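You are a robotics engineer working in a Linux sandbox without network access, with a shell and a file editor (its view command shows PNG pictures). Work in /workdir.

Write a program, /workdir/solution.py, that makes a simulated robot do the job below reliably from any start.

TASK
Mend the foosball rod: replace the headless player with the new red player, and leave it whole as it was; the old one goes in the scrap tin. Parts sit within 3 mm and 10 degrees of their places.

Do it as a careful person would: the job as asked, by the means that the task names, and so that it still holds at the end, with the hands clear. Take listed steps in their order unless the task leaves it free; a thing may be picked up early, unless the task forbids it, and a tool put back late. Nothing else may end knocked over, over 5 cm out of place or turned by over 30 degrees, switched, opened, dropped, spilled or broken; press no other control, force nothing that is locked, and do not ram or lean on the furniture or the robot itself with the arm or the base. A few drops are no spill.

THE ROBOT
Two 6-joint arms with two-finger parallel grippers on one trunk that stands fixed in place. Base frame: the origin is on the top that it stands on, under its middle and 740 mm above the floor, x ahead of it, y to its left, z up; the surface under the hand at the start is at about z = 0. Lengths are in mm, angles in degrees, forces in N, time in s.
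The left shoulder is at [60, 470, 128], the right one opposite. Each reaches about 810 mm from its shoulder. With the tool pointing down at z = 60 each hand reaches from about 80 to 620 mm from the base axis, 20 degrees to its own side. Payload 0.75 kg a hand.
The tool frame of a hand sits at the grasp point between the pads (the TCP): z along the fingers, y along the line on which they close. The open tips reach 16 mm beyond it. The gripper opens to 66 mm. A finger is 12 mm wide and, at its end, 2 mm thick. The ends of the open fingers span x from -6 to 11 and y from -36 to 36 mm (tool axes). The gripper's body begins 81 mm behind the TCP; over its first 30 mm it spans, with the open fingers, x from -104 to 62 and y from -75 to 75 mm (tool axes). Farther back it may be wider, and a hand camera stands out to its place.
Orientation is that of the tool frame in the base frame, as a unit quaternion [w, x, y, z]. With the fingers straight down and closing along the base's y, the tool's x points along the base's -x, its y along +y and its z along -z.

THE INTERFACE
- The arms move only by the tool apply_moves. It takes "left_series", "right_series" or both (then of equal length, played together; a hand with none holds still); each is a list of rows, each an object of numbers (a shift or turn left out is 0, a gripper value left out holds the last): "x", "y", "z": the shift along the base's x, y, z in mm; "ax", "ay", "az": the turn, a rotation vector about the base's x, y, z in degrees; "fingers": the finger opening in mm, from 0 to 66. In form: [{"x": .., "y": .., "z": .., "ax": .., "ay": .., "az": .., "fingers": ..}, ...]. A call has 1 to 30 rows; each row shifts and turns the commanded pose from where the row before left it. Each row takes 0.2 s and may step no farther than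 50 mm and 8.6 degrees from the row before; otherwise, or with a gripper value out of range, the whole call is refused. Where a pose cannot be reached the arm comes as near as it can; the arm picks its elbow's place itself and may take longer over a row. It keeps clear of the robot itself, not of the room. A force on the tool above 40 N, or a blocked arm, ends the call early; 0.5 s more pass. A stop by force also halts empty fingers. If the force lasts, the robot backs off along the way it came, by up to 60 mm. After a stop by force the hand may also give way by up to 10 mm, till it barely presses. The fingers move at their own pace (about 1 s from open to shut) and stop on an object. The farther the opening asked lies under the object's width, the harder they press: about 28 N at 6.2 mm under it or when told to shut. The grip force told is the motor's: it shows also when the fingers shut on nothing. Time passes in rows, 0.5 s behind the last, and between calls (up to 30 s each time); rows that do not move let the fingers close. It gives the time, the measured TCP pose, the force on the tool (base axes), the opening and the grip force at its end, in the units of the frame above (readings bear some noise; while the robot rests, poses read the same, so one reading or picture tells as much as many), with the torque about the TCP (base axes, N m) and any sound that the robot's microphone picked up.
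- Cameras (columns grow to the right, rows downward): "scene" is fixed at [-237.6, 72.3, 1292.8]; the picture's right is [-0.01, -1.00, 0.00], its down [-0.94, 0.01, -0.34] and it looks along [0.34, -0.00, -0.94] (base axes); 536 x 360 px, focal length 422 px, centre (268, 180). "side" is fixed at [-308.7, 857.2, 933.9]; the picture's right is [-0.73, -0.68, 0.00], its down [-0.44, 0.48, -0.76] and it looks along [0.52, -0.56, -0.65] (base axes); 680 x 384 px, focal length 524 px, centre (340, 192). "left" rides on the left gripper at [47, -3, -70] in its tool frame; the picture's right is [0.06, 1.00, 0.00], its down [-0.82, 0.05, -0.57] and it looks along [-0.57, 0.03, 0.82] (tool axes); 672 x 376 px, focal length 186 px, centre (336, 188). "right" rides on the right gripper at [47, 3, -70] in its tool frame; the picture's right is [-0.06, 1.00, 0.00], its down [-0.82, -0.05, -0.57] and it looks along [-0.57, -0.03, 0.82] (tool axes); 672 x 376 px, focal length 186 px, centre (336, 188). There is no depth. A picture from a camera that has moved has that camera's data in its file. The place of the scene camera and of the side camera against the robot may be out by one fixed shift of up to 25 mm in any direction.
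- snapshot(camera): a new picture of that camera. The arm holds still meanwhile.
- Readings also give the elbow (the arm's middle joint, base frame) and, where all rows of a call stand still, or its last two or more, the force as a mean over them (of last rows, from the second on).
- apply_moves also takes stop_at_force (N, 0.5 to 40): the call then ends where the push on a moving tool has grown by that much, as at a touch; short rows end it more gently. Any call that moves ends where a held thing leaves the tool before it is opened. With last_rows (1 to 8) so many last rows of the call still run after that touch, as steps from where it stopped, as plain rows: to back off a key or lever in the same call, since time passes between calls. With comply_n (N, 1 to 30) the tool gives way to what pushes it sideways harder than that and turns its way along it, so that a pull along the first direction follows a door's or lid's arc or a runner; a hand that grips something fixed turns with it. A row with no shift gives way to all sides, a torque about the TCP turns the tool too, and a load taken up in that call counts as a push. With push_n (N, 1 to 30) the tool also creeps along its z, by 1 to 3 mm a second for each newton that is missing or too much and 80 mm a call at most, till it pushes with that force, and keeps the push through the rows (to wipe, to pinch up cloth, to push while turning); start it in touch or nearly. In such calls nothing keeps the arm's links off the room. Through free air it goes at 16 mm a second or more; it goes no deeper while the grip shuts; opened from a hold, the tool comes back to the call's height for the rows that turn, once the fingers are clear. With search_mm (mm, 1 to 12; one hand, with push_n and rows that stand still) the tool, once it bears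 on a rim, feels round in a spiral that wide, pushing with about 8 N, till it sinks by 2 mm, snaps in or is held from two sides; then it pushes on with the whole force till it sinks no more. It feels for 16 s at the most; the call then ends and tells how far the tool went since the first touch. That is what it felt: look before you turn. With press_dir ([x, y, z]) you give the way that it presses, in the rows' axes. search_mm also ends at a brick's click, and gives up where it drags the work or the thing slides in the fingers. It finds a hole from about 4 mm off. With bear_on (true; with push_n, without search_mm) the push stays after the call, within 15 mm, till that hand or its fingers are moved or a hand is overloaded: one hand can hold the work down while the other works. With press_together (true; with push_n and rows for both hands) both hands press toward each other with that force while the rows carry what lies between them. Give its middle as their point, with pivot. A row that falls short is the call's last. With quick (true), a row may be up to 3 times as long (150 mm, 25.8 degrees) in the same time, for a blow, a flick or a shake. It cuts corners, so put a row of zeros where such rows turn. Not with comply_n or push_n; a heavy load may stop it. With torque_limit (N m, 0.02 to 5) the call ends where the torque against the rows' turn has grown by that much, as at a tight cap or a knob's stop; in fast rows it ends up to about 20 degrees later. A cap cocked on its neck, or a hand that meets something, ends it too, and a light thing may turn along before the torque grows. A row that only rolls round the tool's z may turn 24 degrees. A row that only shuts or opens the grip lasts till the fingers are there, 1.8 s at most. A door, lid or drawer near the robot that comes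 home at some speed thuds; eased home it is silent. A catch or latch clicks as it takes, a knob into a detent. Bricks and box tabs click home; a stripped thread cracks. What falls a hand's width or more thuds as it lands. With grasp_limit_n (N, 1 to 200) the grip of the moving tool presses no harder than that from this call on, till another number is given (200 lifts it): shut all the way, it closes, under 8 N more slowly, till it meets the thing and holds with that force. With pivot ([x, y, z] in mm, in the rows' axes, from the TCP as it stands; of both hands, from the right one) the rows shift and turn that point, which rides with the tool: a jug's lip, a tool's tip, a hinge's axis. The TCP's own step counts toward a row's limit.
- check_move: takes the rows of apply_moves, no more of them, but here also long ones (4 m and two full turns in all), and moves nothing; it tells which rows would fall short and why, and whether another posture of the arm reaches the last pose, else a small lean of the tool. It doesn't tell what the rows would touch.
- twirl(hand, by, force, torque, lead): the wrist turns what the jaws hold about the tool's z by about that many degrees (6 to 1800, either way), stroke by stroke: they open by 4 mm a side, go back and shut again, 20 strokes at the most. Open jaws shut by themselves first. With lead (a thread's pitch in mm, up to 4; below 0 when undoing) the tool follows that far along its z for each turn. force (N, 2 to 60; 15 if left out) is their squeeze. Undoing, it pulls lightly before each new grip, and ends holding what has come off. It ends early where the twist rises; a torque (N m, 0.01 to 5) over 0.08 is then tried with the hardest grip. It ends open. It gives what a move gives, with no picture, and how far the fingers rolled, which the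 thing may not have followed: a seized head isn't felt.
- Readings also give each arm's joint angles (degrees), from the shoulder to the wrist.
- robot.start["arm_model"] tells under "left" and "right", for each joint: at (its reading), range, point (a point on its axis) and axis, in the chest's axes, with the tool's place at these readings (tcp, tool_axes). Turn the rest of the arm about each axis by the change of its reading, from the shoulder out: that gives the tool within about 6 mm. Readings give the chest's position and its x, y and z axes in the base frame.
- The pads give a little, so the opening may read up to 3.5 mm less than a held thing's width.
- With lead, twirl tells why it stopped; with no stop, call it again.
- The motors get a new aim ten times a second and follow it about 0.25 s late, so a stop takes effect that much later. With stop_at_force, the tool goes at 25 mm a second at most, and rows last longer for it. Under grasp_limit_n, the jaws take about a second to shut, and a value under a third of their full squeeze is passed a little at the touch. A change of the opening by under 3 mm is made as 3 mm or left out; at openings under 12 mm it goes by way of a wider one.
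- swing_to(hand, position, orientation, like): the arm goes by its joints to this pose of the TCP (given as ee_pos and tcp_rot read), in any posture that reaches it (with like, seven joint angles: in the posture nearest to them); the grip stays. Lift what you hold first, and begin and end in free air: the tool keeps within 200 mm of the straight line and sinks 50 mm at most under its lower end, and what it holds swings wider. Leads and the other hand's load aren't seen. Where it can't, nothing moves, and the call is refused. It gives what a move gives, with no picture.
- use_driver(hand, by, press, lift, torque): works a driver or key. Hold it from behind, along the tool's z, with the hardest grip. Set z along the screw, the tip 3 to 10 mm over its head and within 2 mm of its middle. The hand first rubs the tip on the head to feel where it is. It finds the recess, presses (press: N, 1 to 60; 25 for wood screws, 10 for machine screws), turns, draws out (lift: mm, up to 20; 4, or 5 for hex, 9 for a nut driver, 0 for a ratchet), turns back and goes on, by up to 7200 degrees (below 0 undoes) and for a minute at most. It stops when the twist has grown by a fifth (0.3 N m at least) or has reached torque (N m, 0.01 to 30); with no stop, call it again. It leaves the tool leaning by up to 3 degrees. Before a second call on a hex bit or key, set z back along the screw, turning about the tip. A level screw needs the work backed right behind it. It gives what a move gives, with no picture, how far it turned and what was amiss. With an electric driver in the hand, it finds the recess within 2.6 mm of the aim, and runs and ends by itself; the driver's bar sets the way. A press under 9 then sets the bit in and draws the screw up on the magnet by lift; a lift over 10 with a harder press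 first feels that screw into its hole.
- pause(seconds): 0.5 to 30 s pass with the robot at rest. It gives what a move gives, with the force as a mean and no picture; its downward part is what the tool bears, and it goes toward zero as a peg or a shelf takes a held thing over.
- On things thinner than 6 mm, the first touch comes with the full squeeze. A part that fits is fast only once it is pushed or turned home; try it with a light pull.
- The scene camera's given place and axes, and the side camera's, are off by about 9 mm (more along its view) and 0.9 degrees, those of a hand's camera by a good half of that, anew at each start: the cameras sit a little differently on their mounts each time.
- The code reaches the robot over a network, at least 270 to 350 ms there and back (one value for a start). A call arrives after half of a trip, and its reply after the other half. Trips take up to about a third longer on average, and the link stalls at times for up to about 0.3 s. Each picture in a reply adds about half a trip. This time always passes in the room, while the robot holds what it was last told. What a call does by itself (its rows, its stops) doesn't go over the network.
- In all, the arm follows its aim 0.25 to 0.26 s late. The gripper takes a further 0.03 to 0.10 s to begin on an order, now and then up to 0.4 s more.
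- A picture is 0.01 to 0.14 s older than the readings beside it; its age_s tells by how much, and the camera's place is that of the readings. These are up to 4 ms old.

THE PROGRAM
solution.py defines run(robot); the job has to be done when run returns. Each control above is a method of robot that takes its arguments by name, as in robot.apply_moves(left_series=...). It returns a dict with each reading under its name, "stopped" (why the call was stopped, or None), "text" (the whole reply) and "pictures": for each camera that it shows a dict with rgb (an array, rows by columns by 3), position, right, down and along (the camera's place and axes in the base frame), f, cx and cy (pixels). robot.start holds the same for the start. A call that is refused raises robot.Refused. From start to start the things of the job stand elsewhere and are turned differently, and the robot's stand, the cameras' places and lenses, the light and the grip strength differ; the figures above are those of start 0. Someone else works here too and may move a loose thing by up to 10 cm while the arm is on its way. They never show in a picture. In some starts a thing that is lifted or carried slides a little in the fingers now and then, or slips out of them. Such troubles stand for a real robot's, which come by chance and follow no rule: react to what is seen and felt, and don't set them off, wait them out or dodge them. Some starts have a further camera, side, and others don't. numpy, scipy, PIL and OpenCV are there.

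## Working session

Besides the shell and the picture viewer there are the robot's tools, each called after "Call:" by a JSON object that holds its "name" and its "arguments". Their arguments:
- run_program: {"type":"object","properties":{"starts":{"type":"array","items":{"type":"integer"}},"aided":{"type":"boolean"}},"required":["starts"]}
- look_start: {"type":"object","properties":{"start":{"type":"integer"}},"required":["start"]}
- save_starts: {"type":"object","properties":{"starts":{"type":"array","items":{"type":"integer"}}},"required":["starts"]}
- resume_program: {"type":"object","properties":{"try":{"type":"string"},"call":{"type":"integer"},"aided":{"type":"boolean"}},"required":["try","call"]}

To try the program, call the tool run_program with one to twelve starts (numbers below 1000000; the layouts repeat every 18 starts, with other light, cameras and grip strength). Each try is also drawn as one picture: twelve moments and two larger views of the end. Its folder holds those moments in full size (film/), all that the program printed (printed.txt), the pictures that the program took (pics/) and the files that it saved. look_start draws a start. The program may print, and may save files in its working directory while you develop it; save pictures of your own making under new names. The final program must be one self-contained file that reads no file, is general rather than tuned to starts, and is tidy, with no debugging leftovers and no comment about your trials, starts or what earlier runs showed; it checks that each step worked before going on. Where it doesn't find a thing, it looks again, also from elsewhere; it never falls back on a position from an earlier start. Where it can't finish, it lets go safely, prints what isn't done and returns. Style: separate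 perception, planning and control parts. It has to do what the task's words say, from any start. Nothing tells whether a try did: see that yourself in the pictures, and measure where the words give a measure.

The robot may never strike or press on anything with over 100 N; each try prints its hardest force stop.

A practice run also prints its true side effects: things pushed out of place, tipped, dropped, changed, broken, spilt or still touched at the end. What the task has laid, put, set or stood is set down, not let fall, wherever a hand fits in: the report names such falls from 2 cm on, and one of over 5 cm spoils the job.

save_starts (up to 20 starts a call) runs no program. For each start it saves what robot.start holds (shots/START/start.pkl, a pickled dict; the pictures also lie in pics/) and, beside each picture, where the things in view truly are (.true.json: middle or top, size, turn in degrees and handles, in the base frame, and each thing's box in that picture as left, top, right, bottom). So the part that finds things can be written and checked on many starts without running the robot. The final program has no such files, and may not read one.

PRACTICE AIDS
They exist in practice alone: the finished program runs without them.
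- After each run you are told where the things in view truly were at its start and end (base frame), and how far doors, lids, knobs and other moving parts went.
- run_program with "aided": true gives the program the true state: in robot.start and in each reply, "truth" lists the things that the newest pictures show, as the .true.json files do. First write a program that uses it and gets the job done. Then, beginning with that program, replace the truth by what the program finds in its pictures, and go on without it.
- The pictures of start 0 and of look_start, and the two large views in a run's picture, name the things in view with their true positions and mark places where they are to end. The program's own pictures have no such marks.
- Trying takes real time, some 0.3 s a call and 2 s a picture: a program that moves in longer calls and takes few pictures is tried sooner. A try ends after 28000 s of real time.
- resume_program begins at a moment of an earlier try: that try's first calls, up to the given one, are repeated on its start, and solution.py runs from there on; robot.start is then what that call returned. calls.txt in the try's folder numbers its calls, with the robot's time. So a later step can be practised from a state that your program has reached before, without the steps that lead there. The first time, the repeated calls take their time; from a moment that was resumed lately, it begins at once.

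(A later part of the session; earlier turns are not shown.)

```bash
cd /workdir; cat src/g_job.py
```

```text
# ======================================================================
# The job
# ======================================================================

class Worker:
    """One arm with its camera, and the steps that it can do."""

    HIGH, MIDDLE, LOW = (320, 290), (220, 290, 170), (130, 170, 230, 290)  # heights of lookouts

    def __init__(self, robot, side, bench):
        self.bench, self.arm = bench, Arm(robot, side)
        self.calibration = Calibration(self.arm.kin)
        self.eye = Eye(robot, self.arm, self.calibration, bench)
        self.planner = Planner(self.arm.kin, bench)
        self.hand = Hand(self.arm, self.calibration, self.planner)
        self.home, self.opening = pose(self.arm.kin.shoulder + [230, 0, 195], tool_axes(0)), 66.0

    def reach(self, goal):
        """Goes to a pose if there is a way, and tells whether there is. Empty fingers open."""
        try:
            self.hand.travel(goal, fingers=None if self.bench.held() else 66)
        except NoWay:
            return False
        return True

    def go_home(self):
        if not any(self.reach(shifted(self.home, shift)) for shift in ([0, 0, 0], [-40, -60, 0], [-40, 60, 0])):
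            raise Setback("the arm finds no way home")

    # ---- Looking for things

    def visit(self, lookouts):
        """Stops at each of these lookouts that the arm can get to."""
        return (lookout for lookout in lookouts if lookout is not None and self.reach(lookout))

    def find_stand(self, guesses, first):
        """Looks at the stand from several sides, which calibrates the hand. Returns the pictures."""
        planner, eye, lower = self.planner, self.eye, () if first else (230, 170)
        lookouts = itertools.chain(planner.lookouts(guesses, self.HIGH + lower, (0, 40, -40)),
                                   planner.lookouts(planner.all_over(), self.HIGH))
        for _ in self.visit(lookouts):
            views = [eye.snapshot()]
            if eye.meet_stand(views[0], first):
                lookouts = (planner.lookout(self.bench.stand[:3, 3], [planner.facing() + turn], (z, 290, 230, 170))
                            for turn, z in ((-45, 300), (90, 320), (45, 295), (0, 285)))
                views += [eye.look(rough=True) for _ in self.visit(lookouts)]
                if sum(view.anchored for view in views[1:]) >= 2:
                    return views
                self.calibration.restart(self.bench.stand[:3, 3])
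        raise Trouble("the rod is nowhere to be seen")

    def roam(self, last, spot):
        """Stops at lookouts round a place, where the fixed cameras hint at what spot finds, and all over."""
        planner = self.planner
        yield from self.visit(planner.lookouts(last, self.MIDDLE, (0, 80, -80)))
        self.go_home()
        yield from self.visit(planner.lookouts(self.eye.hints(spot)[:4], self.MIDDLE))
        yield from self.visit(planner.lookouts(planner.all_over(), self.MIDDLE))

    def find_tin(self):
        last = [] if self.bench.tin is None else [self.bench.tin[:3, 3]]
        stops = self.roam(last, lambda view, others: [spot_tin(view, others)])
        return any(self.eye.see_tin([self.eye.look()]) for _ in stops)

    def find(self, part):
        """Looks for a lost part, on the rod too if it was lost there."""
        eye, bench, part.place = self.eye, self.bench, None
        if not part.doubtful:
            part.lost_at = part.middle()
        by_rod = bench.from_rod(part.lost_at) < 50
        lookouts = self.planner.lookouts([bench.stand[:3, 3]] if by_rod else [], self.HIGH[::-1], (-20, 50))
        stops = self.roam([part.lost_at], lambda view, others: spot_parts(view, part.kind, others, bench.ground))
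        for _ in itertools.chain(self.visit(lookouts), stops):
            view = eye.look()
            if by_rod and view.anchored and eye.see_topmost(view, part) or eye.see_anywhere([view], part):
                return True
        return False

    def examine(self, part):
        """Looks from close by, and from two sides, at a part that was seen from afar."""
        spot = part.middle()
        heights = self.LOW if self.bench.from_rod(spot) < 320 else self.LOW[2:]  # farther out, other things stand
        stops = itertools.islice(self.visit(self.planner.lookouts([spot], heights, (0, 70, -70))), 2)
        views, part.glimpses = [self.eye.look() for _ in stops] + part.glimpses, []
        if self.eye.see_anywhere(views, part, pool=min) and apart(part.middle(), spot) < 30:
            part.doubtful = False
            return
        part.mirages.append(spot)
        if apart(part.middle(), spot) < 30:
            part.place = None

    # ---- Taking and letting go

    def take(self, part, grip):
        """Closes the fingers on a part."""
        hand, eye, kind = self.hand, self.eye, part.kind
        on_rod, planned, tips = part.place == "rod", part.pose, apply(grip.pose, TIP * UP)[2]

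        def aim(first=False):
            view = eye.look()
            seen = eye.see_on_rod(view, part, [planned[2, 3]]) if on_rod else eye.see_in_place(view, part)
            if not seen and (first or not on_rod and eye.misses(view, part)):
                part.place, part.glimpses = None, [view]
                raise Setback("it is not where it was")
            change = step_between(planned, part.pose)
            if norm(change[:3]) > 14 or norm(change[3:]) > 12:
                raise Setback("it has moved")
            return grip.pose if on_rod else part.pose @ grip.on_part

        self.opening = grip.gap
        part.failed_grips += 1
        hand.travel(backed(grip.pose, (ROD_TOP + 30 if on_rod else HOVER) - tips), fingers=grip.gap)
        goal = aim(first=True)
        if not on_rod:
            hand.move(backed(goal, part.heights()[1] + 5 - tips), 12)
            goal = aim()
        hand.move(goal, 12 if on_rod else 6)
        goal = aim()
        for allowed in (2.5, 4):
            if norm(hand.miss(goal)) > allowed:
                hand.move(goal, 4)
        if norm(hand.miss(goal)) > 4.5:
            raise Setback("the fingers do not get round it")
        in_hand = grip.closed(inv(hand.pose()) @ part.pose)
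        if kind.reversible and in_hand[2, 2] > 0:
            in_hand = in_hand @ pose(kind.height * UP, rot([180, 0, 0]))
        hand.fingers(0, 7.0 if kind.soft and not on_rod else 200.0)
        if not (-10 if kind.soft else -3.5) < self.arm.gap - grip.width < 1.5:
            raise Setback("the fingers have missed it")
        part.grip, part.in_hand, part.place, part.failed_grips = grip, in_hand, "hand", 0
        eye.see_held(eye.snapshot(), part, just_taken=True)

    def check_held(self, view, part):
        """Makes sure that a part is still held, and tells whether the picture shows how."""
        if not self.hand.holds():
            raise Setback("it has slipped out")
        return self.eye.see_held(view, part)

    def lift(self, part):
        self.hand.rise()
        seen = self.check_held(self.eye.look(), part)
        self.hand.rise()
        return seen

    def let_go(self, part):
        part.pose, part.place = self.hand.pose() @ part.in_hand, None
        if lowest_finger(self.hand.pose(), self.arm.gap) < 2.5:  # on the table, it would drag as it opens
            self.hand.move(raised(self.hand.pose(), 2), 4, learn=False)
        self.hand.fingers(self.opening)
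        self.hand.rise()

    def recover(self):
        """Finds out whether something is still held, and gets the hand into free air."""
        self.arm.send([], rest=2)
        held = self.bench.held()
        if held and not self.hand.holds():
            self.let_go(held)
        elif not held:
            self.hand.fingers(self.opening)
        self.hand.rise()

    # ---- Delivering: each of these tells whether the part has got there

    def set_down(self, part, T):
        self.hand.touch_down(T @ inv(part.in_hand), 10)
        self.let_go(part)
        part.pose, part.place = part.kind.settled(self.bench.ground(part.middle()), part.pose[:3, :3]), "loose"
        return self.eye.see_in_place(self.eye.look(), part) or self.find(part)

    def lower(self, part):
        """Lets the held part go on whatever lies right under it."""
        over_rod = self.bench.from_rod(part.middle()) < 20
        ground = self.bench.next_seat() if over_rod else self.bench.ground(part.middle())[2]
        with suppress(Setback):
            goal = self.planner.over_rod(raised(self.hand.pose(), ground - part.heights()[0]))
            self.hand.move(goal, 5, stop_at_force=12)
        self.let_go(part)

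    def look_down(self, part):
        """Looks at where the held part is to go, and makes sure that it is still held as planned."""
        view, planned = self.eye.look(), part.in_hand
        self.check_held(view, part)
        slide = step_between(planned, part.in_hand)
        if norm(slide[:3]) > 6 or norm(slide[3:]) > 6:
            raise Setback("it has slid in the fingers")
        return view

    def park(self, part, taker=None):
        """Stands the held part on the table, for this arm or another to take again."""
        self.lift(part)
        for T in itertools.islice(self.planner.parkings(part, (taker or self).planner, part.middle()), 8):
            if self.reach(backed(T @ inv(part.in_hand), HOVER)):
                if self.eye.sees_bare(self.look_down(part), T, part.kind):
                    return self.set_down(part, T) and part.place == "loose"
                self.bench.taken.append(T[:3, 3])
        raise Trouble(f"there is no room on the table for the {part.name}")

    def scrap(self, part):
        """Sets the held part down in the tin."""
        eye, bench = self.eye, self.bench
        self.lift(part)
        for height in (130, HOVER):
            T, tin = self.planner.scrapping(part), bench.tin
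            if T is None:
                self.park(part)
                return False
            self.hand.travel(backed(T @ inv(part.in_hand), height))
            if not (eye.see_tin_in_place(self.look_down(part)) or self.find_tin()):
                raise Trouble("the scrap tin is nowhere to be seen")
            if apart(tin[:3, 3], bench.tin[:3, 3]) > (30 if height > HOVER else 8):
                raise Setback("the tin has moved")
        found = self.set_down(part, T)
        for _ in self.visit(self.planner.lookouts([bench.tin[:3, 3]], self.LOW)):
            if eye.see_tin([eye.look()]):
                break
        return found and bench.in_tin(part.middle())

    def fit(self, part):
        """Threads the held part on the rod and lowers it to its seat."""
        hand, eye, planner, seat = self.hand, self.eye, self.planner, self.bench.next_seat()
        self.arm.sounds = ""
        if not hand.threaded():
            if not (self.lift(part) and planner.suits_rod(part.kind, part.in_hand)):
                self.park(part)
                return False
            self.thread(part)
        goal = planner.over_rod(planner.at_rod(part, seat))
        hand.touch_down(goal, 1.5 + goal[2, 3] - planner.over_rod(raised(goal, -5))[2, 3])
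        self.let_go(part)
        found = eye.see_topmost(eye.look(), part) or self.find(part)
        return found and part.place == "rod" and part.pose[2, 3] < seat + (8 if part.kind is CAP else 4)

    def thread(self, part):
        """Gets the end of the rod into the bore of the held part."""
        hand, eye, planner = self.hand, self.eye, self.planner
        hand.travel(planner.at_rod(part, ROD_TOP + 24))
        for attempt, (x, y) in enumerate([(0, 0), (0, 0), (0, 0), (1.2, 0), (-1.2, 0), (0, 1.2), (0, -1.2)]):
            if not (self.check_held(eye.look(), part) and planner.suits_rod(part.kind, part.in_hand)):
                raise Setback("it has slid in the fingers")
            end = shifted(planner.at_rod(part, ROD_TOP), [x, y, 0])
            for z in (14, 8, 3):
                hand.move(raised(end, z), 4)
            if apart((hand.pose() @ part.in_hand)[:3, 3], (end @ part.in_hand)[:3, 3]) < min(1.4 + 0.3 * attempt, 2.2):
                for z in (-2, -5, -8):
                    hand.move(raised(end, z), 3, learn=False)
                    if hand.miss(end)[2] - z > 4:
                        break
                self.check_held(eye.snapshot(), part)
                if part.pose[2, 3] < ROD_TOP - 5 and self.bench.from_rod(part.pose[:3, 3]) < 5:
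                    return
            hand.move(raised(end, 24), 8)
        raise Setback("it does not go on the rod")

    # ---- Finishing

    def press_home(self, cap):
        """Presses on the cap with the fingertips, and tells whether it has snapped on."""
        hand = self.hand
        if "snap" not in self.arm.sounds:
            place = raised(self.bench.stand, cap.pose[2, 3] + cap.kind.height)[:3, 3]
            top = pose(place, tool_axes(self.planner.facing())) @ pose(-TIP * UP)
            hand.travel(raised(top, 22), fingers=8)
            self.eye.look()
            for z in (10, 4, 0):
                hand.move(raised(top, z), 4, learn=z > 0)
            hand.press(top, "snap")
            hand.move(raised(top, 25), learn=False)
        return "snap" in self.arm.sounds

    def inspect(self):
        """Tells whether the rod looks whole."""
        lookouts = self.planner.lookouts([self.bench.stand[:3, 3]], self.HIGH, (30, -50, 70))
        return any(self.eye.look().anchored for _ in self.visit(lookouts))


class Job:
    """Strips the rod down to the headless player, scraps that, and builds the rod up with the new one."""

    def __init__(self, robot):
        sightings = [spot_stand(View(picture), WHOLE_ROD) for picture in robot.start["pictures"].values()]
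        self.guesses = [seen.pose for seen in sorted(filter(None, sightings), key=lambda seen: -seen.merit)]
        bench = self.bench = Bench(self.guesses[0] if self.guesses else pose(-1000 * UP))
        self.workers = [Worker(robot, side, bench) for side in ("left", "right")]
        self.main = self.active = self.nearest(bench.stand[:3, 3])
        self.shaken = False  # whether the active arm has yet to recover from a setback

        old = next(part for part in bench.stack if part.kind is HEADLESS)
        above = bench.stack[bench.stack.index(old) + 1:]
        self.steps = [
            ("find the rod, the tin and the new player", self.survey),
            *((f"take the {part.name} off", partial(self.bring, part, Worker.park)) for part in reversed(above)),
            ("put the headless player in the tin", partial(self.bring, old, Worker.scrap)),
            *((f"put the {part.name} on", partial(self.bring, part, Worker.fit)) for part in [bench.new, *above]),
            ("press the cap home", lambda: self.use(self.main).press_home(above[-1])),
            ("check the rod", lambda: self.use(self.main).inspect())]

    def do(self):
        while self.steps:
            self.persist(*self.steps[0])
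            self.steps.pop(0)

    def persist(self, name, step, attempts=14):
        """Repeats a step till it says that it is done, and gets the hand clear after each setback."""
        for _ in range(attempts):
            try:
                if self.shaken:
                    self.active.recover()
                self.shaken = False
                if step():
                    return
            except Setback as setback:
                print(f"Trying again to {name}, as {setback}.")
                self.shaken = True
        raise Trouble(f"the tries to {name} keep failing")

    def nearest(self, spot):
        return min(self.workers, key=lambda worker: worker.planner.distance(spot))

    def both(self, first):
        return sorted(self.workers, key=lambda worker: worker is not first)

    def use(self, worker):
        """Gets a worker ready, and the other one out of its way."""
        if worker is not self.active:
            self.active.go_home()
            self.active = worker
        if not worker.calibration.sights:
            worker.find_stand([self.bench.stand[:3, 3]], first=False)
        return worker

    def survey(self):
        bench, main = self.bench, self.main
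        views = main.find_stand([guess[:3, 3] for guess in self.guesses], first=True)
        bench.move_stand(main.calibration.recentre() @ bench.stand)
        views = [main.eye.place_camera(view) for view in (*views, main.eye.first)]
        if not (main.eye.see_tin(views[:-1]) or any(self.use(worker).find_tin() for worker in self.both(main))):
            raise Trouble("the scrap tin is nowhere to be seen")
        bench.chart(views)
        main.eye.see_anywhere(views, bench.new)
        self.locate(bench.new, main)
        return True

    def locate(self, part, worker):
        """Makes sure of where a part is, with this worker's camera if it reaches there."""
        for _ in range(16):
            if part.place is None:
                if not any(self.use(seeker).find(part) for seeker in self.both(self.active)):
                    break
            elif part.doubtful:
                spot = part.middle()
                self.use(worker if worker.planner.distance(spot) < 620 else self.nearest(spot)).examine(part)
            else:
                return
        raise Trouble(f"the {part.name} is not to be found within reach")

    def bring(self, part, deliver):
        """Takes a part and delivers it. What only the other arm can reach, that one hands over on the table."""
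        worker = self.main if part.for_rod else self.nearest(self.bench.tin[:3, 3])
        if part.place != "hand":
            self.locate(part, worker)
            takers = self.both(worker if part.place == "loose" else self.main)
            options = ((taker, grip) for spare in (SPARE, SPARE / 2) for taker in takers
                       for grip in taker.planner.grips(part, spare=spare)[:6])
            options = list(itertools.islice(options, part.failed_grips + 1))
            if not options:
                if not part.for_rod and self.bench.in_tin(part.middle()):
                    return True
                part.place, part.mirages = None, [*part.mirages, part.middle()]
                raise Setback("no hand has room to take what looks like it")
            taker, grip = options[part.failed_grips % len(options)]
            self.use(taker).take(part, grip)
        if self.active is worker:
            return deliver(worker, part)
        self.active.park(part, worker)
        return False

    def withdraw(self):
        """Sets down what is still held, and takes the hand away."""
        worker, held = self.active, self.bench.held
        with suppress(Trouble):
            self.persist("set the held part down", lambda: not held() or worker.park(held()), attempts=3)
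        with suppress(Setback):
            if held():
                worker.lower(held())
        with suppress(Setback):
            worker.hand.rise()
            worker.go_home()


def run(robot):
    job = Job(robot)
    try:
        job.do()
    except (Trouble, robot.Refused) as trouble:
        print(f"Stopped, as {trouble}. Not done: {'; '.join(name for name, _ in job.steps)}.")
    with suppress(robot.Refused):
        job.withdraw()
```

```bash
cd /workdir; cat src/d_world.py
```

```text
class Part:
    """One part. place is "rod", "loose" or "hand", or None while it is lost."""

    def __init__(self, name, kind, T, place):
        self.name, self.kind, self.pose, self.place = name, kind, T, place
        self.grip = self.in_hand = None  # how it was taken, and its pose in the tool's frame
        self.for_rod = kind is not HEADLESS
        self.doubtful = False  # whether it has only been seen from afar where it lies
        self.lost_at = T[:3, 3]  # its last certain place, while it is lost or doubtful
        self.mirages = []  # spots at which something else looked like it
        self.glimpses = []  # close pictures that did not show it as it was thought to lie
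        self.failed_grips = 0

    def solids(self):
        return placed(self.kind.solids, self.pose)

    def middle(self):
        return apply(self.pose, self.kind.middle)

    def heights(self):
        """The heights of its lowest and its highest point."""
        z = apply(self.pose, self.kind.corners)[:, 2]
        return z.min(), z.max()


class Bench:
    """What is known of the things on the table."""

    CELL, CORNER, SHAPE = 10.0, np.array([-200.0, -800.0]), (95, 161)

    def __init__(self, stand):
        self.stand, self.tin = stand, None
        self.stack = [Part(name, kind, raised(stand, seat), "rod") for name, kind, seat in STACK]
        self.new = Part("new player", PLAYER, stand, None)
        self.cells = lattice(*map(range, self.SHAPE), [0]) * self.CELL + [*self.CORNER, 0]
        self.bare, self.tall = np.zeros(self.SHAPE, bool), np.zeros((0, 3))
        self.taken = []  # spots that turned out not to be bare

    def move_stand(self, stand):
        self.stand = stand
        for part, (_, _, seat) in zip(self.stack, STACK):
            part.pose = raised(stand, seat)

    def parts(self, *places, but=None):
        return [part for part in [*self.stack, self.new] if part.place in places and part is not but]

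    def solids(self, *places, but=None):
        return [solid for part in self.parts(*places, but=but) for solid in part.solids()]

    def held(self):
        return next(iter(self.parts("hand")), None)

    def rod(self, but=None):
        return placed(VICE, self.stand) + self.solids("rod", but=but)

    def from_rod(self, point):
        return apart(point, self.stand[:3, 3])

    def next_seat(self, but=None):
        """The height at which the next part sits on the rod."""
        return STACK[len(self.parts("rod", but=but))][2]

    def in_tin(self, spot):
        return self.tin is not None and (np.abs(apply(inv(self.tin), spot)) < TIN)[:2].all()

    def ground(self, spot):
        """The point on the table, the tin's floor or the vice's plate under a spot."""
        on_plate = (np.abs(apply(inv(self.stand), spot)) < PLATE)[:2].all()
        return np.r_[spot[:2], TIN_FLOOR if self.in_tin(spot) else PLATE[2] if on_plate else 0.0]

    def obstacles(self, but=None):
        points = [apply(self.stand, VICE_SKIN), self.tall]
        points += [apply(part.pose, part.kind.skin) for part in self.parts("rod", "loose", but=but)]
        return np.vstack(points + ([] if self.tin is None else [apply(self.tin, TIN_RIM)]))

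    def chart(self, views):
        """Notes where the table is bare, and takes large white things ahead of the arms for tall ones."""
        white = np.zeros(self.SHAPE, bool)
        for view in views:
            near = np.linalg.norm(self.cells - view.pose[:3, 3], axis=1) < 800
            shown = (near & view.shows(self.cells, view.fingers + self.rod())).reshape(self.SHAPE)
            pixels = view.project(self.cells).reshape(*self.SHAPE, 2)
            self.bare |= shown & (sample(view.mask("wood"), pixels) > 0.9)
            red, _, blue = np.moveaxis(sample(view.image, pixels), -1, 0)
            white |= shown & (sample(view.mask("white"), pixels) > 0.5) & (red < 1.5 * blue)
        ahead = (self.cells[:, 0] > 200) & (np.linalg.norm(self.cells - self.tin[:3, 3], axis=1) > 130)
        tall = np.uint8(white & ~self.bare & ahead.reshape(self.SHAPE))
        tall = cv2.morphologyEx(tall, cv2.MORPH_CLOSE, np.ones((3, 3), np.uint8))
        tall = cv2.morphologyEx(tall, cv2.MORPH_OPEN, np.ones((6, 6), np.uint8))
        edge = self.cells[(tall > cv2.erode(tall, np.ones((3, 3), np.uint8))).ravel()][::3]
        self.tall = (edge[:, None] + np.arange(10, 280, 30)[:, None] * UP).reshape(-1, 3)

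    def bare_share(self, spot, radius):
        return self.bare.ravel()[np.linalg.norm(self.cells[:, :2] - spot[:2], axis=1) < radius].mean()


class Eye:
    """Keeps the bench and a hand's true pose up to date with that hand's camera."""

    def __init__(self, robot, arm, calibration, bench):
        self.robot, self.arm, self.calibration, self.bench = robot, arm, calibration, bench
        self.first = View(robot.start["pictures"][arm.side])
        self.told = inv(arm.pose) @ self.first.pose
        self.mount, self.mount_merit = fit_mount(self.first, self.told, arm.gap)
        self.first.reading = arm.pose, arm.q, arm.gap

    def snapshot(self):
        view = View(self.robot.snapshot(camera=self.arm.side)["pictures"][self.arm.side])
        self.arm.locate(view.pose @ inv(self.told))
        view.reading = self.arm.pose, self.arm.q, self.arm.gap
        if self.mount_merit < 0.9 and not self.calibration.sights:
            fits = (self.mount, self.mount_merit), fit_mount(view, self.told, self.arm.gap)
            self.mount, self.mount_merit = max(fits, key=lambda fit: fit[1])
        return self.place_camera(view)

    def place_camera(self, view):
        read, q, gap = view.reading
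        view.hand = self.calibration.true(read, q)
        view.pose, view.fingers = view.hand @ self.mount, placed(fingers_at(gap), view.hand)
        for part in self.bench.parts("hand"):
            part.pose = view.hand @ part.in_hand
        return view

    def around(self, view, but=None):
        """The known solids in a picture, besides the stand and the tin."""
        return view.fingers + TRUNK + self.bench.solids("hand", "loose", but=but)

    def known(self, view, but=None):
        """All known solids in a picture."""
        tin = [] if self.bench.tin is None else placed(TIN_SHEETS, self.bench.tin)
        return self.around(view, but) + self.bench.rod(but) + tin

    def look(self, rough=False):
        view = self.snapshot()
        view.anchored = self.anchor(view, rough) or not rough and self.anchor(view, True)
        return view

    def anchor(self, view, rough):
        """Learns the hand's true pose from how the picture shows the vice and the rod."""
        rod, others, frame = self.bench.rod(), self.around(view), pose(view.hand[:3, 3])
        if not view.shows(apply(self.bench.stand, [[0, 0, 7.5], [0, 0, 90]]), view.fingers).any():
            return False
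        slide = Sketch(view, rod, others).slide(frame, (5, 5, 4, 3, 3, 3), 8) if rough else np.eye(4)
        slack = (8, 8, 6, 3, 3, 3) if rough else (3, 3, 3, 1, 1, 1)
        fit = Fit(view, placed(rod, slide), slide @ frame, slack, others, (8, 6, 4, 3, 2, 2))
        if fit.quality < (0.7 if rough else 0.6) or fit.count < 80:
            return False
        self.calibration.learn(*view.reading[:2], inv(fit.motion @ slide) @ view.hand, fit.information)
        self.place_camera(view)
        return True

    def meet_stand(self, view, first):
        """Starts the calibration on the stand, if the picture shows it. The first eye says where that is."""
        bench = self.bench
        yaws = range(0, 360, 45) if first else heading(bench.stand[:3, 0]) + np.array([0, 15, -15])
        seen = spot_stand(view, placed(bench.rod(), inv(bench.stand)), yaws, view.fingers)
        if seen is None or seen.quality < 0.6 or self.mount_merit < 0.7:
            return False
        if first:
            bench.move_stand(pose(apply(seen.pose, ROD_TOP * UP) * [1, 1, 0], spin(heading(seen.pose[:3, 0]))))
        self.calibration.restart(bench.stand[:3, 3])
        self.calibration.learn(*view.reading[:2], bench.stand @ inv(seen.pose) @ view.hand, 0.3 * np.eye(6))
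        if not self.anchor(self.place_camera(view), False):
            self.calibration.restart(bench.stand[:3, 3])
        return bool(self.calibration.sights)

    def see_held(self, view, part, just_taken=False):
        """Measures how a part sits in the fingers, in which it may have slid."""
        kind, others, guess = part.kind, self.known(view, part), view.hand @ part.in_hand
        solids, twist = kind.pinched(self.arm.gap, part.in_hand[1, :3]), 0.01 if kind.round else 0.7
        frame = pose(apply(view.hand, PINCH * UP), view.hand[:3, :3])
        slack = (1.2, 0.7, 0.7, 0.2, 0.4, twist) if just_taken else (1.0, 0.7, 1.2, 0.2, 1.2, twist)
        seen = Sighting(view, solids, guess, frame, slack, others)
        for slide in (4, 9):
            if seen.quality < 0.7:
                spread = (slide, 0.5, slide, 0.1, 2.5 * slide, 0.1)
                again = Sighting(view, solids, guess, frame, (3, 0.7, 3, 0.5, 5, twist), others, spread)
                better = again.merit > seen.merit + (0.08 if again.quality > 0.6 else 0.2)
                seen = again if better or seen.quality < 0.35 and again.quality > 0.5 else seen
        if seen.quality < 0.35:
            return False
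        part.pose, part.in_hand = seen.pose, inv(view.hand) @ seen.pose
        return True

    def see_on_rod(self, view, part, heights, quality=0.45):
        """Looks for a part on the rod at about these heights."""
        others, kind = self.known(view, part), part.kind
        guess = likeliest(view, kind.solids, [raised(self.bench.stand, z) for z in heights], others)
        slack = (0.7, 0.7, 2, 0.3, 0.3, 0.01 if kind.round else 4)
        seen = Sighting(view, kind.solids, guess, guess, slack, others)
        if seen.quality < quality or seen.body < 0.6:
            return False
        part.pose, part.place, part.doubtful = seen.pose, "rod", False
        return True

    def see_topmost(self, view, part):
        """Looks for a part on the rod: on its seat, or else higher up."""
        seat = self.bench.next_seat(part)
        return (self.see_on_rod(view, part, [seat], 0.62)
                or self.see_on_rod(view, part, np.arange(seat, ROD_TOP - 4, 6), 0.55))

    def see_in_place(self, view, part, doubt=4):
        """Looks for a loose part where it was, or off by about doubt."""
        others = self.known(view, part)
        for off in (0, doubt):
            seen = spot_lying(view, part.kind, part.pose, others, off)
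            if seen.merit > 0.72:
                part.pose = seen.pose
                return True
        return False

    def see_anywhere(self, views, part, pool=np.mean):
        """Looks for a loose part all over these pictures, preferring what they agree on, near its last place."""
        def doubt(seen):
            middle = apply(seen.pose, kind.middle)
            return 1.0 if any(apart(middle, spot) < 15 for spot in part.mirages) else apart(middle, part.lost_at) / 2000

        def rank(seen):
            checks = [spot_lying(view, kind, seen.pose, self.known(view, part), 4) for view in views]
            return pool([seen.merit, *(check.merit for check in checks if check.shown > 0.8)]) - doubt(seen)

        kind, sightings = part.kind, []
        for twin in self.bench.parts("loose", but=part):
            if twin.kind is kind:  # it may have been knocked aside, and must not be taken for the part
                any(self.see_in_place(view, twin, 8) for view in views)
        for view in views:
            others = self.known(view, part)
            sightings += spot_parts(view, kind, others, self.bench.ground)
            if part.place == "loose":
                sightings.append(spot_lying(view, kind, part.pose, others, 4))
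        sightings = [seen for seen in sightings if seen.merit > max(0.6, 0.5 + doubt(seen))]
        if sightings:
            T = max(sorted(sightings, key=lambda seen: doubt(seen) - seen.merit)[:12], key=rank).pose
            if kind.round and T[2, 2] > 0.7:  # its yaw does not show
                T = pose(T[:3, 3], spin(heading(part.pose[:3, 0])))
            part.pose, part.place, part.doubtful, part.failed_grips = T, "loose", True, 0
        return bool(sightings)

    def misses(self, view, part):
        """Whether the picture shows that a loose part is not where it was."""
        sketch = Sketch(view, part.solids(), self.known(view, part))
        return sketch.shown > 0.3 and sketch.agreement(np.eye(4)[None])[0, 0] < 0.35

    def sees_bare(self, view, T, kind):
        """Whether the table is bare under and round a part at pose T, as far as the picture shows."""
        middle, radius = apply(T, kind.corners.mean(axis=0)) * [1, 1, 0], 22 if kind.round else 58
        points = middle + lattice(*[np.arange(-radius, radius, 3)] * 2, [0])
        outside = np.abs(apply(inv(T), points) - kind.box.mean(axis=0)) - np.ptp(kind.box, axis=0) / 2
        points = points[(outside.max(axis=1) < 10) & view.shows(points, self.known(view))]
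        return len(points) < 10 or sample(view.mask("wood"), view.project(points)[None]).mean() > 0.8

    def see_tin(self, views):
        """Looks for the tin all over these pictures."""
        seen = best_of(filter(None, (spot_tin(view, self.around(view) + self.bench.rod()) for view in views)), 0)
        if seen:
            self.bench.tin = seen.pose
        return seen is not None

    def see_tin_in_place(self, view):
        """Looks for the tin where it was, and takes it to be there if that place is hidden."""
        seen = follow_tin(view, self.bench.tin, self.around(view) + self.bench.rod())
        if seen.score > 0.8 and seen.quality > 0.55:
            self.bench.tin = seen.pose
            return True
        return seen.shown < 0.3

    def hints(self, spot):
        """Rough places at which the fixed cameras show what spot(view, others) looks for."""
        bench, places = self.bench, []
        for camera in ("scene", "side"):
            if camera in self.robot.start["pictures"]:
                view = View(self.robot.snapshot(camera=camera)["pictures"][camera])
                stand = spot_stand(view, placed(bench.rod(), inv(bench.stand)), [heading(bench.stand[:3, 0])])
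                if stand and apart(stand.pose[:3, 3], bench.stand[:3, 3]) < 80:
                    view.pose = shifted(view.pose, (bench.stand[:3, 3] - stand.pose[:3, 3]) * [1, 1, 0])
                others = TRUNK + bench.rod() + bench.solids("loose")
                for seen in filter(None, spot(view, others)):
                    if all(apart(seen.pose[:3, 3], place) > 40 for place in places):
                        places.append(seen.pose[:3, 3])
        return places
```

```bash
cd /workdir; cat src/c_vision.py
```

```text
# ======================================================================
# Perception
# ======================================================================

class View:
    """A picture, with its colours balanced on the table, and the pose of its camera."""

    # For each label: its darkest and brightest shade, and how closely it keeps its hue.
    LABELS = {"wood": (0.42, 1.6, 1.5), "red": (0.33, 1.6, 1), "white": (0.45, 1.7, 1),
              "black": (0.1, 1.9, 1), "yellow": (0.4, 1.5, 1), "blue": (0.45, 2.0, 1)}
    # For the other colours: how well each label passes for them.
    PASSES_FOR = {"steel": {"white": 1}, "grey": {"black": 1}, "skin": {"wood": 1},
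                  "tin": {"white": 1, "black": 1, "blue": 1}, "hollow": {"black": 1, "white": 0.6, "yellow": 0.9},
                  "ivory": {"white": 1, "black": 0.6, "wood": 0.5}}

    def __init__(self, picture):
        axes = np.c_[picture["right"], picture["down"], picture["along"]]
        self.pose = pose(picture["position"], Rotation.from_matrix(axes).as_matrix())
        self.focal = picture["f"]
        self.centre = np.array([picture["cx"] - 0.5, picture["cy"] - 0.5])
        self.image = cv2.GaussianBlur(picture["rgb"].astype(np.float32), (0, 0), 0.6)
        self.size = np.array(self.image.shape[1::-1])
        self.labels, self.masks = None, {}
        self.reading = self.hand = self.fingers = self.anchored = None  # for a hand's camera
        self.balance()

    def balance(self):
        pixels = lattice(np.arange(4, self.size[0], 8), np.arange(4, self.size[1], 8))
        spots, colours = self.on_plane(pixels, 0), self.image[tuple(pixels.astype(int).T[::-1])]
        table = ((np.abs(spots[:, :2] - [250, 0]) < [300, 550]).all(axis=1)
                 & (colours[:, 0] > 1.2 * colours[:, 2]) & (colours[:, 1] > 60))
        if table.sum() > 30:
            self.image *= COLOURS["wood"] / np.median(colours[table], axis=0)

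    def label(self):
        """Gives each pixel its nearest colour. White in the shade is only paler than the wood round it."""
        misses, names = [], list(self.LABELS)
        for name, (darkest, brightest, strictness) in self.LABELS.items():
            rgb = np.float32(COLOURS[name])
            shade = np.clip(self.image @ rgb / (rgb @ rgb), darkest, brightest)
            misses.append(strictness * np.linalg.norm(self.image - shade[..., None] * rgb, axis=-1))
        labels = np.argmin(misses, axis=0)
        red, _, blue = np.moveaxis(self.image, -1, 0)
        tint, wood = (red - blue) / (red + blue + 10), np.float32(labels == names.index("wood"))
        usual = cv2.GaussianBlur(tint * wood, (0, 0), 14) / (cv2.GaussianBlur(wood, (0, 0), 14) + 1e-3)
        pale = (wood > 0) & (tint < 0.78 * usual) | (labels == names.index("white"))
        thick = cv2.morphologyEx(np.uint8(pale | (wood == 0)), cv2.MORPH_OPEN, np.ones((3, 3), np.uint8))
        return np.where(pale & (thick > 0), names.index("white"), labels)

    def likeness(self, colour):
        return np.float32([self.PASSES_FOR.get(colour, {colour: 1}).get(name, 0) for name in self.LABELS])

    def mask(self, colour):
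        """How well each pixel passes for a colour, from 0 to 1."""
        if self.labels is None:
            self.labels = self.label()
        if colour not in self.masks:
            self.masks[colour] = self.likeness(colour)[self.labels]
        return self.masks[colour]

    def inward(self, points):
        return (np.asarray(points, float) - self.pose[:3, 3]) @ self.pose[:3, :3]

    def project(self, points):
        P = self.inward(points)
        return P[..., :2] / np.maximum(P[..., 2:], 1.0) * self.focal + self.centre

    def rays(self, pixels):
        return np.c_[(pixels - self.centre) / self.focal, np.ones(len(pixels))] @ self.pose[:3, :3].T

    def on_plane(self, pixels, z):
        """Where the rays of these pixels meet the level z."""
        rays, eye = self.rays(np.atleast_2d(pixels)), self.pose[:3, 3]
        return eye + rays * (abs(z - eye[2]) / np.maximum(-rays[:, 2], 1e-3))[:, None]

    def inside(self, pixels, border=3):
        return ((pixels > border) & (pixels < self.size - 1 - border)).all(axis=-1)

    def cast(self, solids, pixels):
        """For each pixel, which solid it shows (-1 for none) and how deep."""
        rays, eye = self.rays(pixels), self.pose[:3, 3]
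        units = rays / np.linalg.norm(rays, axis=1, keepdims=True)
        depth, who = np.full(len(rays), np.inf), np.full(len(rays), -1)
        for k, solid in enumerate(solids):
            to = solid.middle - eye
            near = np.flatnonzero(to @ to - (units @ to) ** 2 < solid.radius ** 2)
            if not len(near):
                continue
            rate = rays[near] @ solid.planes[:, :3].T
            rate[rate == 0] = 1e-12
            t = -(solid.planes[:, :3] @ eye + solid.planes[:, 3]) / rate
            enter = np.where(rate < 0, t, 0).max(axis=1)
            hit = (enter < np.where(rate > 0, t, np.inf).min(axis=1)) & (enter < depth[near]) & (enter > 0)
            depth[near[hit]], who[near[hit]] = enter[hit], k
        return who, depth

    def shows(self, points, solids):
        """Which of the points are in the picture and not hidden by the solids."""
        pixels, depth = self.project(points), self.inward(points)[:, 2]
        return self.inside(pixels) & (depth > 10) & (self.cast(solids, pixels)[1] > depth)

    def blobs(self, colour, z, least, most, others=()):
        """The places, at height z, of patches of a colour between these areas, largest first."""
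        mask = np.uint8(self.mask(colour) > 0.5)
        if others:
            pixels = np.c_[columns, rows]
            who, depth = self.cast(others, pixels)
            alike = np.array([self.likeness(colour) for colour in [*(solid.colour for solid in others), "wood"]]) > 0.5
            known = alike[who, self.labels[rows, columns]] | (depth < self.inward(self.on_plane(pixels, z))[:, 2])
            mask[rows[known], columns[known]] = 0
            mask = cv2.morphologyEx(mask, cv2.MORPH_OPEN, np.ones((2, 2), np.uint8))
        _, _, stats, middles = cv2.connectedComponentsWithStats(mask)
        if len(stats) < 2:
            return np.zeros((0, 3))
        spots, counts = self.on_plane(middles[1:], z), stats[1:, cv2.CC_STAT_AREA]
        depth, distance = self.inward(spots)[:, 2], np.linalg.norm(spots - self.pose[:3, 3], axis=1)
        areas = counts * depth ** 3 / distance / self.focal ** 2
        fits = (counts > 3) & (areas > least) & (areas < most) & (np.abs(spots[:, :2] - [275, 0]) < [425, 750]).all(1)
        return spots[fits][np.argsort(-areas[fits])]


def sample(image, pixels, border=cv2.BORDER_REPLICATE):
    pixels = np.clip(pixels, -9999, 9999).astype(np.float32)
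    return cv2.remap(image, pixels[..., 0], pixels[..., 1], cv2.INTER_LINEAR, borderMode=border)


class Sketch:
    """The coloured points that a body shows to a camera, and a ring of table round it."""

    def __init__(self, view, solids, others=()):
        self.view, self.groups, self.shown = view, [], 0.0
        corners = np.vstack([solid.points for solid in solids])
        if view.inward(corners)[:, 2].min() < 10:
            return
        low, high = view.project(corners).min(axis=0), view.project(corners).max(axis=0)
        pitch = max(np.sqrt(np.prod(high - low)) / 30, 0.7)
        axes = [np.arange(a - 5 * pitch, b + 5 * pitch, pitch) for a, b in zip(low, high)]
        pixels = lattice(*axes)
        who, depth = view.cast(solids, pixels)
        body = who >= 0
        cover = view.cast(others, pixels)[1]
        seen = body & view.inside(pixels, 0) & (cover > depth)
        if seen.sum() < 6:
            return
        self.shown = seen.sum() / body.sum()

        away = cv2.distanceTransform(np.uint8(~body).reshape(len(axes[0]), -1), cv2.DIST_L2, 3).ravel()
        ring = (away > 1.2) & (away < 4.6) & view.inside(pixels, 0) & np.isinf(cover)
        points = view.pose[:3, 3] + view.rays(pixels) * np.where(body, depth, depth[seen].mean())[:, None]
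        colours = np.array(["" if solid.rough else solid.colour for solid in solids])[who]
        for colour in sorted(set(colours[seen]) - {""}):
            self.groups.append((colour, points[seen & (colours == colour)]))
        self.weights = np.sqrt([len(group) for _, group in self.groups])
        self.weights /= self.weights.sum()
        self.ring = points[ring]

    def agreement(self, motions):
        """How well body and ring match the picture after each of these motions."""
        def share(colour, points):
            moved = points @ motions[:, :3, :3].transpose(0, 2, 1) + motions[:, None, :3, 3]
            return sample(self.view.mask(colour), self.view.project(moved), cv2.BORDER_CONSTANT).mean(axis=1)

        if not self.groups:
            return np.zeros((2, len(motions)))
        body = self.weights @ [share(*group) for group in self.groups]
        return np.array([body, share("wood", self.ring) if len(self.ring) > 5 else body])

    def scores(self, motions):
        body, ring = self.agreement(motions)
        return body * (0.4 + 0.6 * ring)

    def score(self):
        return float(self.scores(np.eye(4)[None])[0])

    def slide(self, frame, spread, rounds=6):
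        """The motion, within about spread along and about frame's axes, that scores best."""
        mean, width, count = np.zeros(6), np.array(spread, float), 120
        for _ in range(rounds):
            steps = mean + width * RANDOM.standard_normal((count, 6))
            moves = np.tile(np.eye(4), (count, 1, 1))
            moves[:, :3, :3], moves[:, :3, 3] = rot(steps[:, 3:]), steps[:, :3]
            scores = self.scores(frame @ moves @ inv(frame)) - 0.004 * ((steps / spread) ** 2).sum(axis=1)
            best = steps[np.argsort(-scores)[:12]]
            mean, width = best.mean(axis=0), 0.25 * width + 0.8 * best.std(axis=0)
        return motion_about(frame, mean)


class Outline:
    """Points on the visible outlines of some solids, and the change of colour across them."""

    def __init__(self, view, solids, others=(), spacing=2.0):
        rims = [(np.zeros(0, int), np.zeros((0, 3)), np.zeros((0, 2)))]
        for k, solid in enumerate(solids):
            if not solid.rough and view.inward(solid.points)[:, 2].min() > 10:
                points, normals = self.rim(view, solid, spacing)
                rims.append((np.full(len(points), k), points, normals))
        who, points, normals = (np.concatenate(column) for column in zip(*rims))
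        pixels = view.project(points)
        seen = view.inside(pixels)
        who, points, normals, pixels = who[seen], points[seen], normals[seen], pixels[seen]

        scene = [*solids, *others]
        hits, depths = view.cast(scene, np.vstack([pixels + d * normals for d in (-1.5, -0.1, 1.5)]))
        (within, at, beyond), depth = hits.reshape(3, -1), depths.reshape(3, -1)[2]
        names = np.array([solid.colour for solid in scene] + ["wood"])
        colours = np.array([COLOURS[name] for name in names], float)
        change, contrast = self.telling_apart(colours[who], colours[beyond])
        seen = ((within == who) & (at == who) & (depth > view.inward(points)[:, 2] - 1)
                & (contrast > 35) & (names[beyond] != "mirror"))
        self.points, self.normals, self.pixels = points[seen], normals[seen], pixels[seen]
        self.change, self.contrast = change[seen], contrast[seen]

    @staticmethod
    def telling_apart(inner, outer):
        """The way through colour space from inner to outer: by hue, which shadows keep, unless one is dark."""
        a, b = (np.linalg.norm(rgb, axis=1, keepdims=True) for rgb in (inner, outer))
        change = np.where(np.minimum(a, b) < 120, outer - inner, outer / b - inner / a)
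        change /= np.linalg.norm(change, axis=1, keepdims=True) + 1e-9
        return change, (change * (outer - inner)).sum(axis=1)

    @staticmethod
    def rim(view, solid, spacing):
        pixels, depth = view.project(solid.points), view.inward(solid.points)[:, 2]
        i = cv2.convexHull(pixels.astype(np.float32), returnPoints=False)[:, 0]
        j = np.roll(i, -1)
        sides = pixels[j] - pixels[i]
        lengths = np.linalg.norm(sides, axis=1) + 1e-9
        ends = np.r_[0, np.cumsum(lengths)]
        marks = np.arange(spacing / 2, ends[-1], spacing)
        side = np.searchsorted(ends, marks) - 1
        i, j, part = i[side], j[side], (marks - ends[side]) / lengths[side]
        part = (part * depth[i] / (part * depth[i] + (1 - part) * depth[j]))[:, None]
        normals = np.c_[sides[side, 1], -sides[side, 0]] / lengths[side, None]
        return solid.points[i] * (1 - part) + solid.points[j] * part, normals

    def find_edges(self, view, reach):
        """How far out along its normal each point's edge lies, and how clear it is."""
        t = np.arange(-reach - 1, reach + 1.01, 0.5)
        strips = sample(view.image, self.pixels[:, None] + t[:, None] * self.normals[:, None])
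        profile = np.einsum("ntc,nc->nt", strips, self.change)
        slope, t = profile[:, 2:] - profile[:, :-2], t[1:-1]
        best = (slope * np.exp(-0.5 * (t / (1.2 * reach)) ** 2))[:, 1:-1].argmax(axis=1) + 1
        a, b, c = (slope[np.arange(len(best)), best + d] for d in (-1, 0, 1))
        offset = t[best] + 0.5 * np.clip(0.5 * (a - c) / np.minimum(a - 2 * b + c, -1e-6), -1, 1)
        return offset, np.clip(b / (0.12 * self.contrast), 0, 1) ** 2 * (b > 0.04 * self.contrast)


class Fit:
    """Finds the motion that lays the outlines of some solids on the edges in a picture.

    slack says by how much they may be off, along and about the axes of frame;
    quality is the share of their outline that ends on edges.
    """

    def __init__(self, view, solids, frame, slack, others=(), reaches=(6, 4, 3, 2, 2)):
        self.motion, self.quality, self.count = np.eye(4), 0.0, 0
        self.information = np.zeros((6, 6))
        prior, now = np.diag(1.0 / np.square(np.array(slack, float))), frame
        for reach in reaches:
            outline = Outline(view, placed(solids, self.motion), others)
            self.count = len(outline.points)
            if self.count < 8:
                self.quality = 0.0
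                return
            offset, clear = outline.find_edges(view, reach)
            normals, local = outline.normals, apply(inv(now), outline.points)
            goal = (outline.pixels * normals).sum(axis=1) + offset
            for narrowing in range(2, 6):
                points = apply(now, local)
                P = view.inward(points)
                miss = goal - (view.project(points) * normals).sum(axis=1)
                pull = np.c_[normals, -(normals * P[:, :2]).sum(axis=1) / P[:, 2]] * view.focal / P[:, 2:]
                pull = pull @ view.pose[:3, :3].T @ now[:3, :3]
                J = np.c_[pull, np.radians(np.cross(local, pull))]
                weight = clear / (1 + (miss * narrowing / reach) ** 2) / max(1.0, reach / 3) ** 2
                self.information = J.T @ (J * weight[:, None])
                so_far = step_between(np.eye(4), inv(frame) @ now)
                change = np.linalg.solve(self.information + prior, J.T @ (weight * miss) - prior @ so_far)
                now = now @ pose(change[:3], rot(change[3:]))
            self.motion = now @ inv(frame)
            self.quality = float((clear * (np.abs(miss) < 1.0)).mean())


class Sighting:
    """A body's pose in one picture, found from a guess: by colours if that is rough, then by edges."""

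    def __init__(self, view, solids, guess, frame, slack, others=(), spread=None):
        if spread is not None:
            motion = Sketch(view, placed(solids, guess), others).slide(frame, spread)
            guess, frame = motion @ guess, motion @ frame
        fit = Fit(view, placed(solids, guess), frame, slack, others)
        self.pose, self.quality = fit.motion @ guess, fit.quality
        sketch = Sketch(view, placed(solids, self.pose), others)
        self.score, self.shown = sketch.score(), sketch.shown
        self.body = sketch.agreement(np.eye(4)[None])[0, 0]
        self.merit = (self.score + 0.5 * self.quality) / 1.5 if self.shown > 0.45 else 0.0


def best_of(sightings, least):
    best = max(sightings, key=lambda sighting: sighting.merit, default=None)
    return best if best is not None and best.merit > least else None


def likeliest(view, solids, poses, others=(), play=(0,)):
    """The one of these poses, shifted along x and y by any of the lengths in play, that matches the colours best."""
    shifts = np.array([pose(shift) for shift in lattice(play, play, [0])])
    scores = np.array([Sketch(view, placed(solids, T), others).scores(shifts) for T in poses])
    best, shift = np.unravel_index(scores.argmax(), scores.shape)
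    return shifts[shift] @ poses[best]


def spot_stand(view, solids, yaws=range(0, 360, 45), others=()):
    """The vice with the rod, anywhere in a picture whose camera's pose is only roughly known."""
    caps, jaws = view.blobs("yellow", ROD_TOP, 120, 1200, others), view.blobs("blue", 30, 80, 4000, others)
    sightings = []
    for spot in [*caps[:3], *jaws[:3]]:
        poses = []
        for yaw in yaws:
            T = pose(spot * [1, 1, 0], spin(yaw))
            sketch = Sketch(view, placed(solids, T), others)
            poses.append(sketch.slide(raised(T, spot[2]), (12, 12, 6, 3, 3, 15), 4) @ T)
        T = likeliest(view, solids, poses, others)
        sightings.append(Sighting(view, solids, T, raised(T, 150), (10, 10, 10, 3, 3, 5), others, (4, 4, 5, 2, 2, 5)))
    return best_of(sightings, 0.45)


def follow_tin(view, T, others):
    """The scrap tin at about pose T."""
    return Sighting(view, TIN_OUTSIDE, T, T, (8, 8, 1, 0.1, 0.1, 4), others, (15, 15, 1, 0.1, 0.1, 8))


def spot_tin(view, others):
    """The scrap tin, anywhere in a picture that shows most of it."""
    sightings = []
    for spot in view.blobs("white", 15, 3000, 22000, others)[:4]:
        turns = [pose(spot * [1, 1, 0], spin(yaw)) for yaw in range(0, 180, 20)]
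        sightings.append(follow_tin(view, likeliest(view, TIN_OUTSIDE, turns, others), others))
    return best_of([seen for seen in sightings if seen.shown > 0.6], 0.8)


def spot_lying(view, kind, T, others, off):
    """A part that lies loose, flat on its ground or propped on something, and about so far off pose T."""
    yaw = 0.01 if kind.round and abs(T[2, 2]) > 0.7 else 8
    tilt = 0.01 if kind.round or np.abs(T[2, 1:3]).max() > 0.998 else 4
    frame = pose(apply(T, kind.middle), spin(heading(T[:3, 0])))
    slack, spread = (5, 5, 1, tilt / 2, tilt, yaw), (off, off, 1, tilt / 2, tilt, yaw)
    return Sighting(view, kind.solids, T, frame, slack, others, spread if off else None)


def spot_parts(view, kind, others, ground):
    """Where and how parts of a kind may lie loose, the likeliest first. ground(spot) is the point under a spot."""
    def sighting(spot, rest):
        yaws = [0] if kind.round and abs(rest[2, 2]) > 0.7 else range(0, 360, 20 if kind.round else 12)
        poses = [kind.resting(ground(spot), spin(yaw) @ rest) for yaw in yaws]
        return spot_lying(view, kind, likeliest(view, kind.solids, poses, others, range(-8, 9, 2)), others, 4)

    found, area = [], kind.width * kind.height
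    for spot in view.blobs(kind.colour, kind.height / 2, 0.2 * area, 4 * area, others)[:8]:
        sightings = [sighting(spot, rest) for rest in kind.rests]
        sightings[0].merit += 0.02
        flat = max(seen.merit for seen in sightings)
        if not kind.round and 0.4 < flat < 0.85:
            propped = [sighting(spot, rot([0, tilt, 0]) @ rest) for rest in kind.rests for tilt in (22, -22)]
            sightings += [seen for seen in propped if seen.merit > max(flat, 0.6) + 0.06]
        found += [seen for seen in sightings if seen.quality > 0.4 and seen.merit > 0.6]
    return sorted(found, key=lambda seen: -seen.merit)


def fit_mount(view, told, gap):
    """The hand camera's true pose on the hand, from how it sees the fingers, and how well that fits."""
    view.pose, mount, best = told, told, 0.0
    for shift in np.vstack([np.zeros(3), 7 * np.eye(3), -7 * np.eye(3), 7 * lattice((-1, 1), (0,), (-1, 1))]):
        fingers = placed(fingers_at(gap), pose(shift))
        rough = Fit(view, fingers, np.eye(4), (15, 15, 15, 0.05, 0.05, 0.05), reaches=(25, 20, 14, 10, 6, 4)).motion
        fit = Fit(view, placed(fingers, rough), rough, (5, 5, 5, 0.3, 0.3, 0.3), reaches=(3, 2, 2))
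        outline = Outline(view, placed(fingers, fit.motion @ rough))
        if fit.count > 100:
            merit = fit.quality * sample(view.mask("black"), (outline.pixels - 3 * outline.normals)[None]).mean()
            if merit > best:
                mount, best = inv(fit.motion @ rough @ pose(shift)) @ told, merit
        if best > 0.9:
            break
    return mount, best


class Calibration:
    """Learns where the fingers truly are, against the vice, for a reading of the arm.

    A Gaussian process: offsets of the joints, of the tool and of the vice's
    assumed place, and a remainder that changes slowly with the pose.
    """

    SPREAD = np.array([0.5, 0.5, 0.5, 2.5, 2.5, 2.5, 4, 3, 3, 1, 1, 1, 30, 30, 1, 0.2, 0.2, 10])
    REMAINDER = np.array([1.0, 1.0, 1.0, 0.25, 0.25, 0.25])
    NOISE = np.array([0.15, 0.15, 0.2, 0.05, 0.05, 0.05])

    def __init__(self, kin):
        self.kin, self.vice, self.sights = kin, np.zeros(3), []
        self.basis = self.places = self.weights = None

    def restart(self, vice):
        self.vice, self.sights = vice, []

    def features(self, read, q):
        tool, world = np.kron(np.eye(2), read[:3, :3]), np.eye(6)
        world[:3, 3:] = -np.radians(cross_matrix(read[:3, 3] - self.vice))
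        place = np.r_[read[:3, 3] / 120.0, read[:3, :3].ravel() / 1.2]
        return np.hstack([self.kin.chain(q)[1], tool, world]) * self.SPREAD, place

    def covariance(self, basis, places):
        near = np.exp(-0.5 * ((places[:, None] - self.places) ** 2).sum(axis=2))
        return basis @ self.basis.T + np.kron(near, np.diag(self.REMAINDER ** 2))

    def learn(self, read, q, true, information):
        noise = np.linalg.inv(information + 1e-4 * np.eye(6)) + np.diag(self.NOISE ** 2)
        self.sights = self.sights[:10] + self.sights[10:][-50:] + [(read, q, true, noise)]
        self.update()

    def update(self):
        bases, places = zip(*(self.features(read, q) for read, q, _, _ in self.sights))
        self.basis, self.places = np.vstack(bases), np.array(places)
        K = self.covariance(self.basis, self.places) + block_diag(*(sight[3] for sight in self.sights))
        self.weights = np.linalg.solve(K, np.concatenate([step_between(s[0], s[2]) for s in self.sights]))

    def recentre(self):
        """Moves the frame onto the robot's own, and returns that motion."""
        x, y, _, _, _, yaw = (self.SPREAD * (self.basis.T @ self.weights))[-6:]
        motion = inv(motion_about(pose(self.vice), np.array([x, y, 0, 0, 0, yaw])))
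        self.vice = apply(motion, self.vice)
        self.sights = [(read, q, motion @ true, noise) for read, q, true, noise in self.sights]
        self.update()
        return motion

    def error(self, read, q):
        if not self.sights:
            return np.zeros(6)
        basis, place = self.features(read, q)
        return self.covariance(basis, place[None]) @ self.weights

    def true(self, read, q):
        return stepped(read, self.error(read, q))

    def reading(self, true, q):
        """The pose and joint angles, near q, that are read when the hand is at pose true."""
        read = true
        for _ in range(3):
            q = self.kin.inverse(read, q)
            if q is None:
                raise NoWay("a pose is out of the arm's reach")
            read = stepped(true, -self.error(read, q))
        return read, q
```

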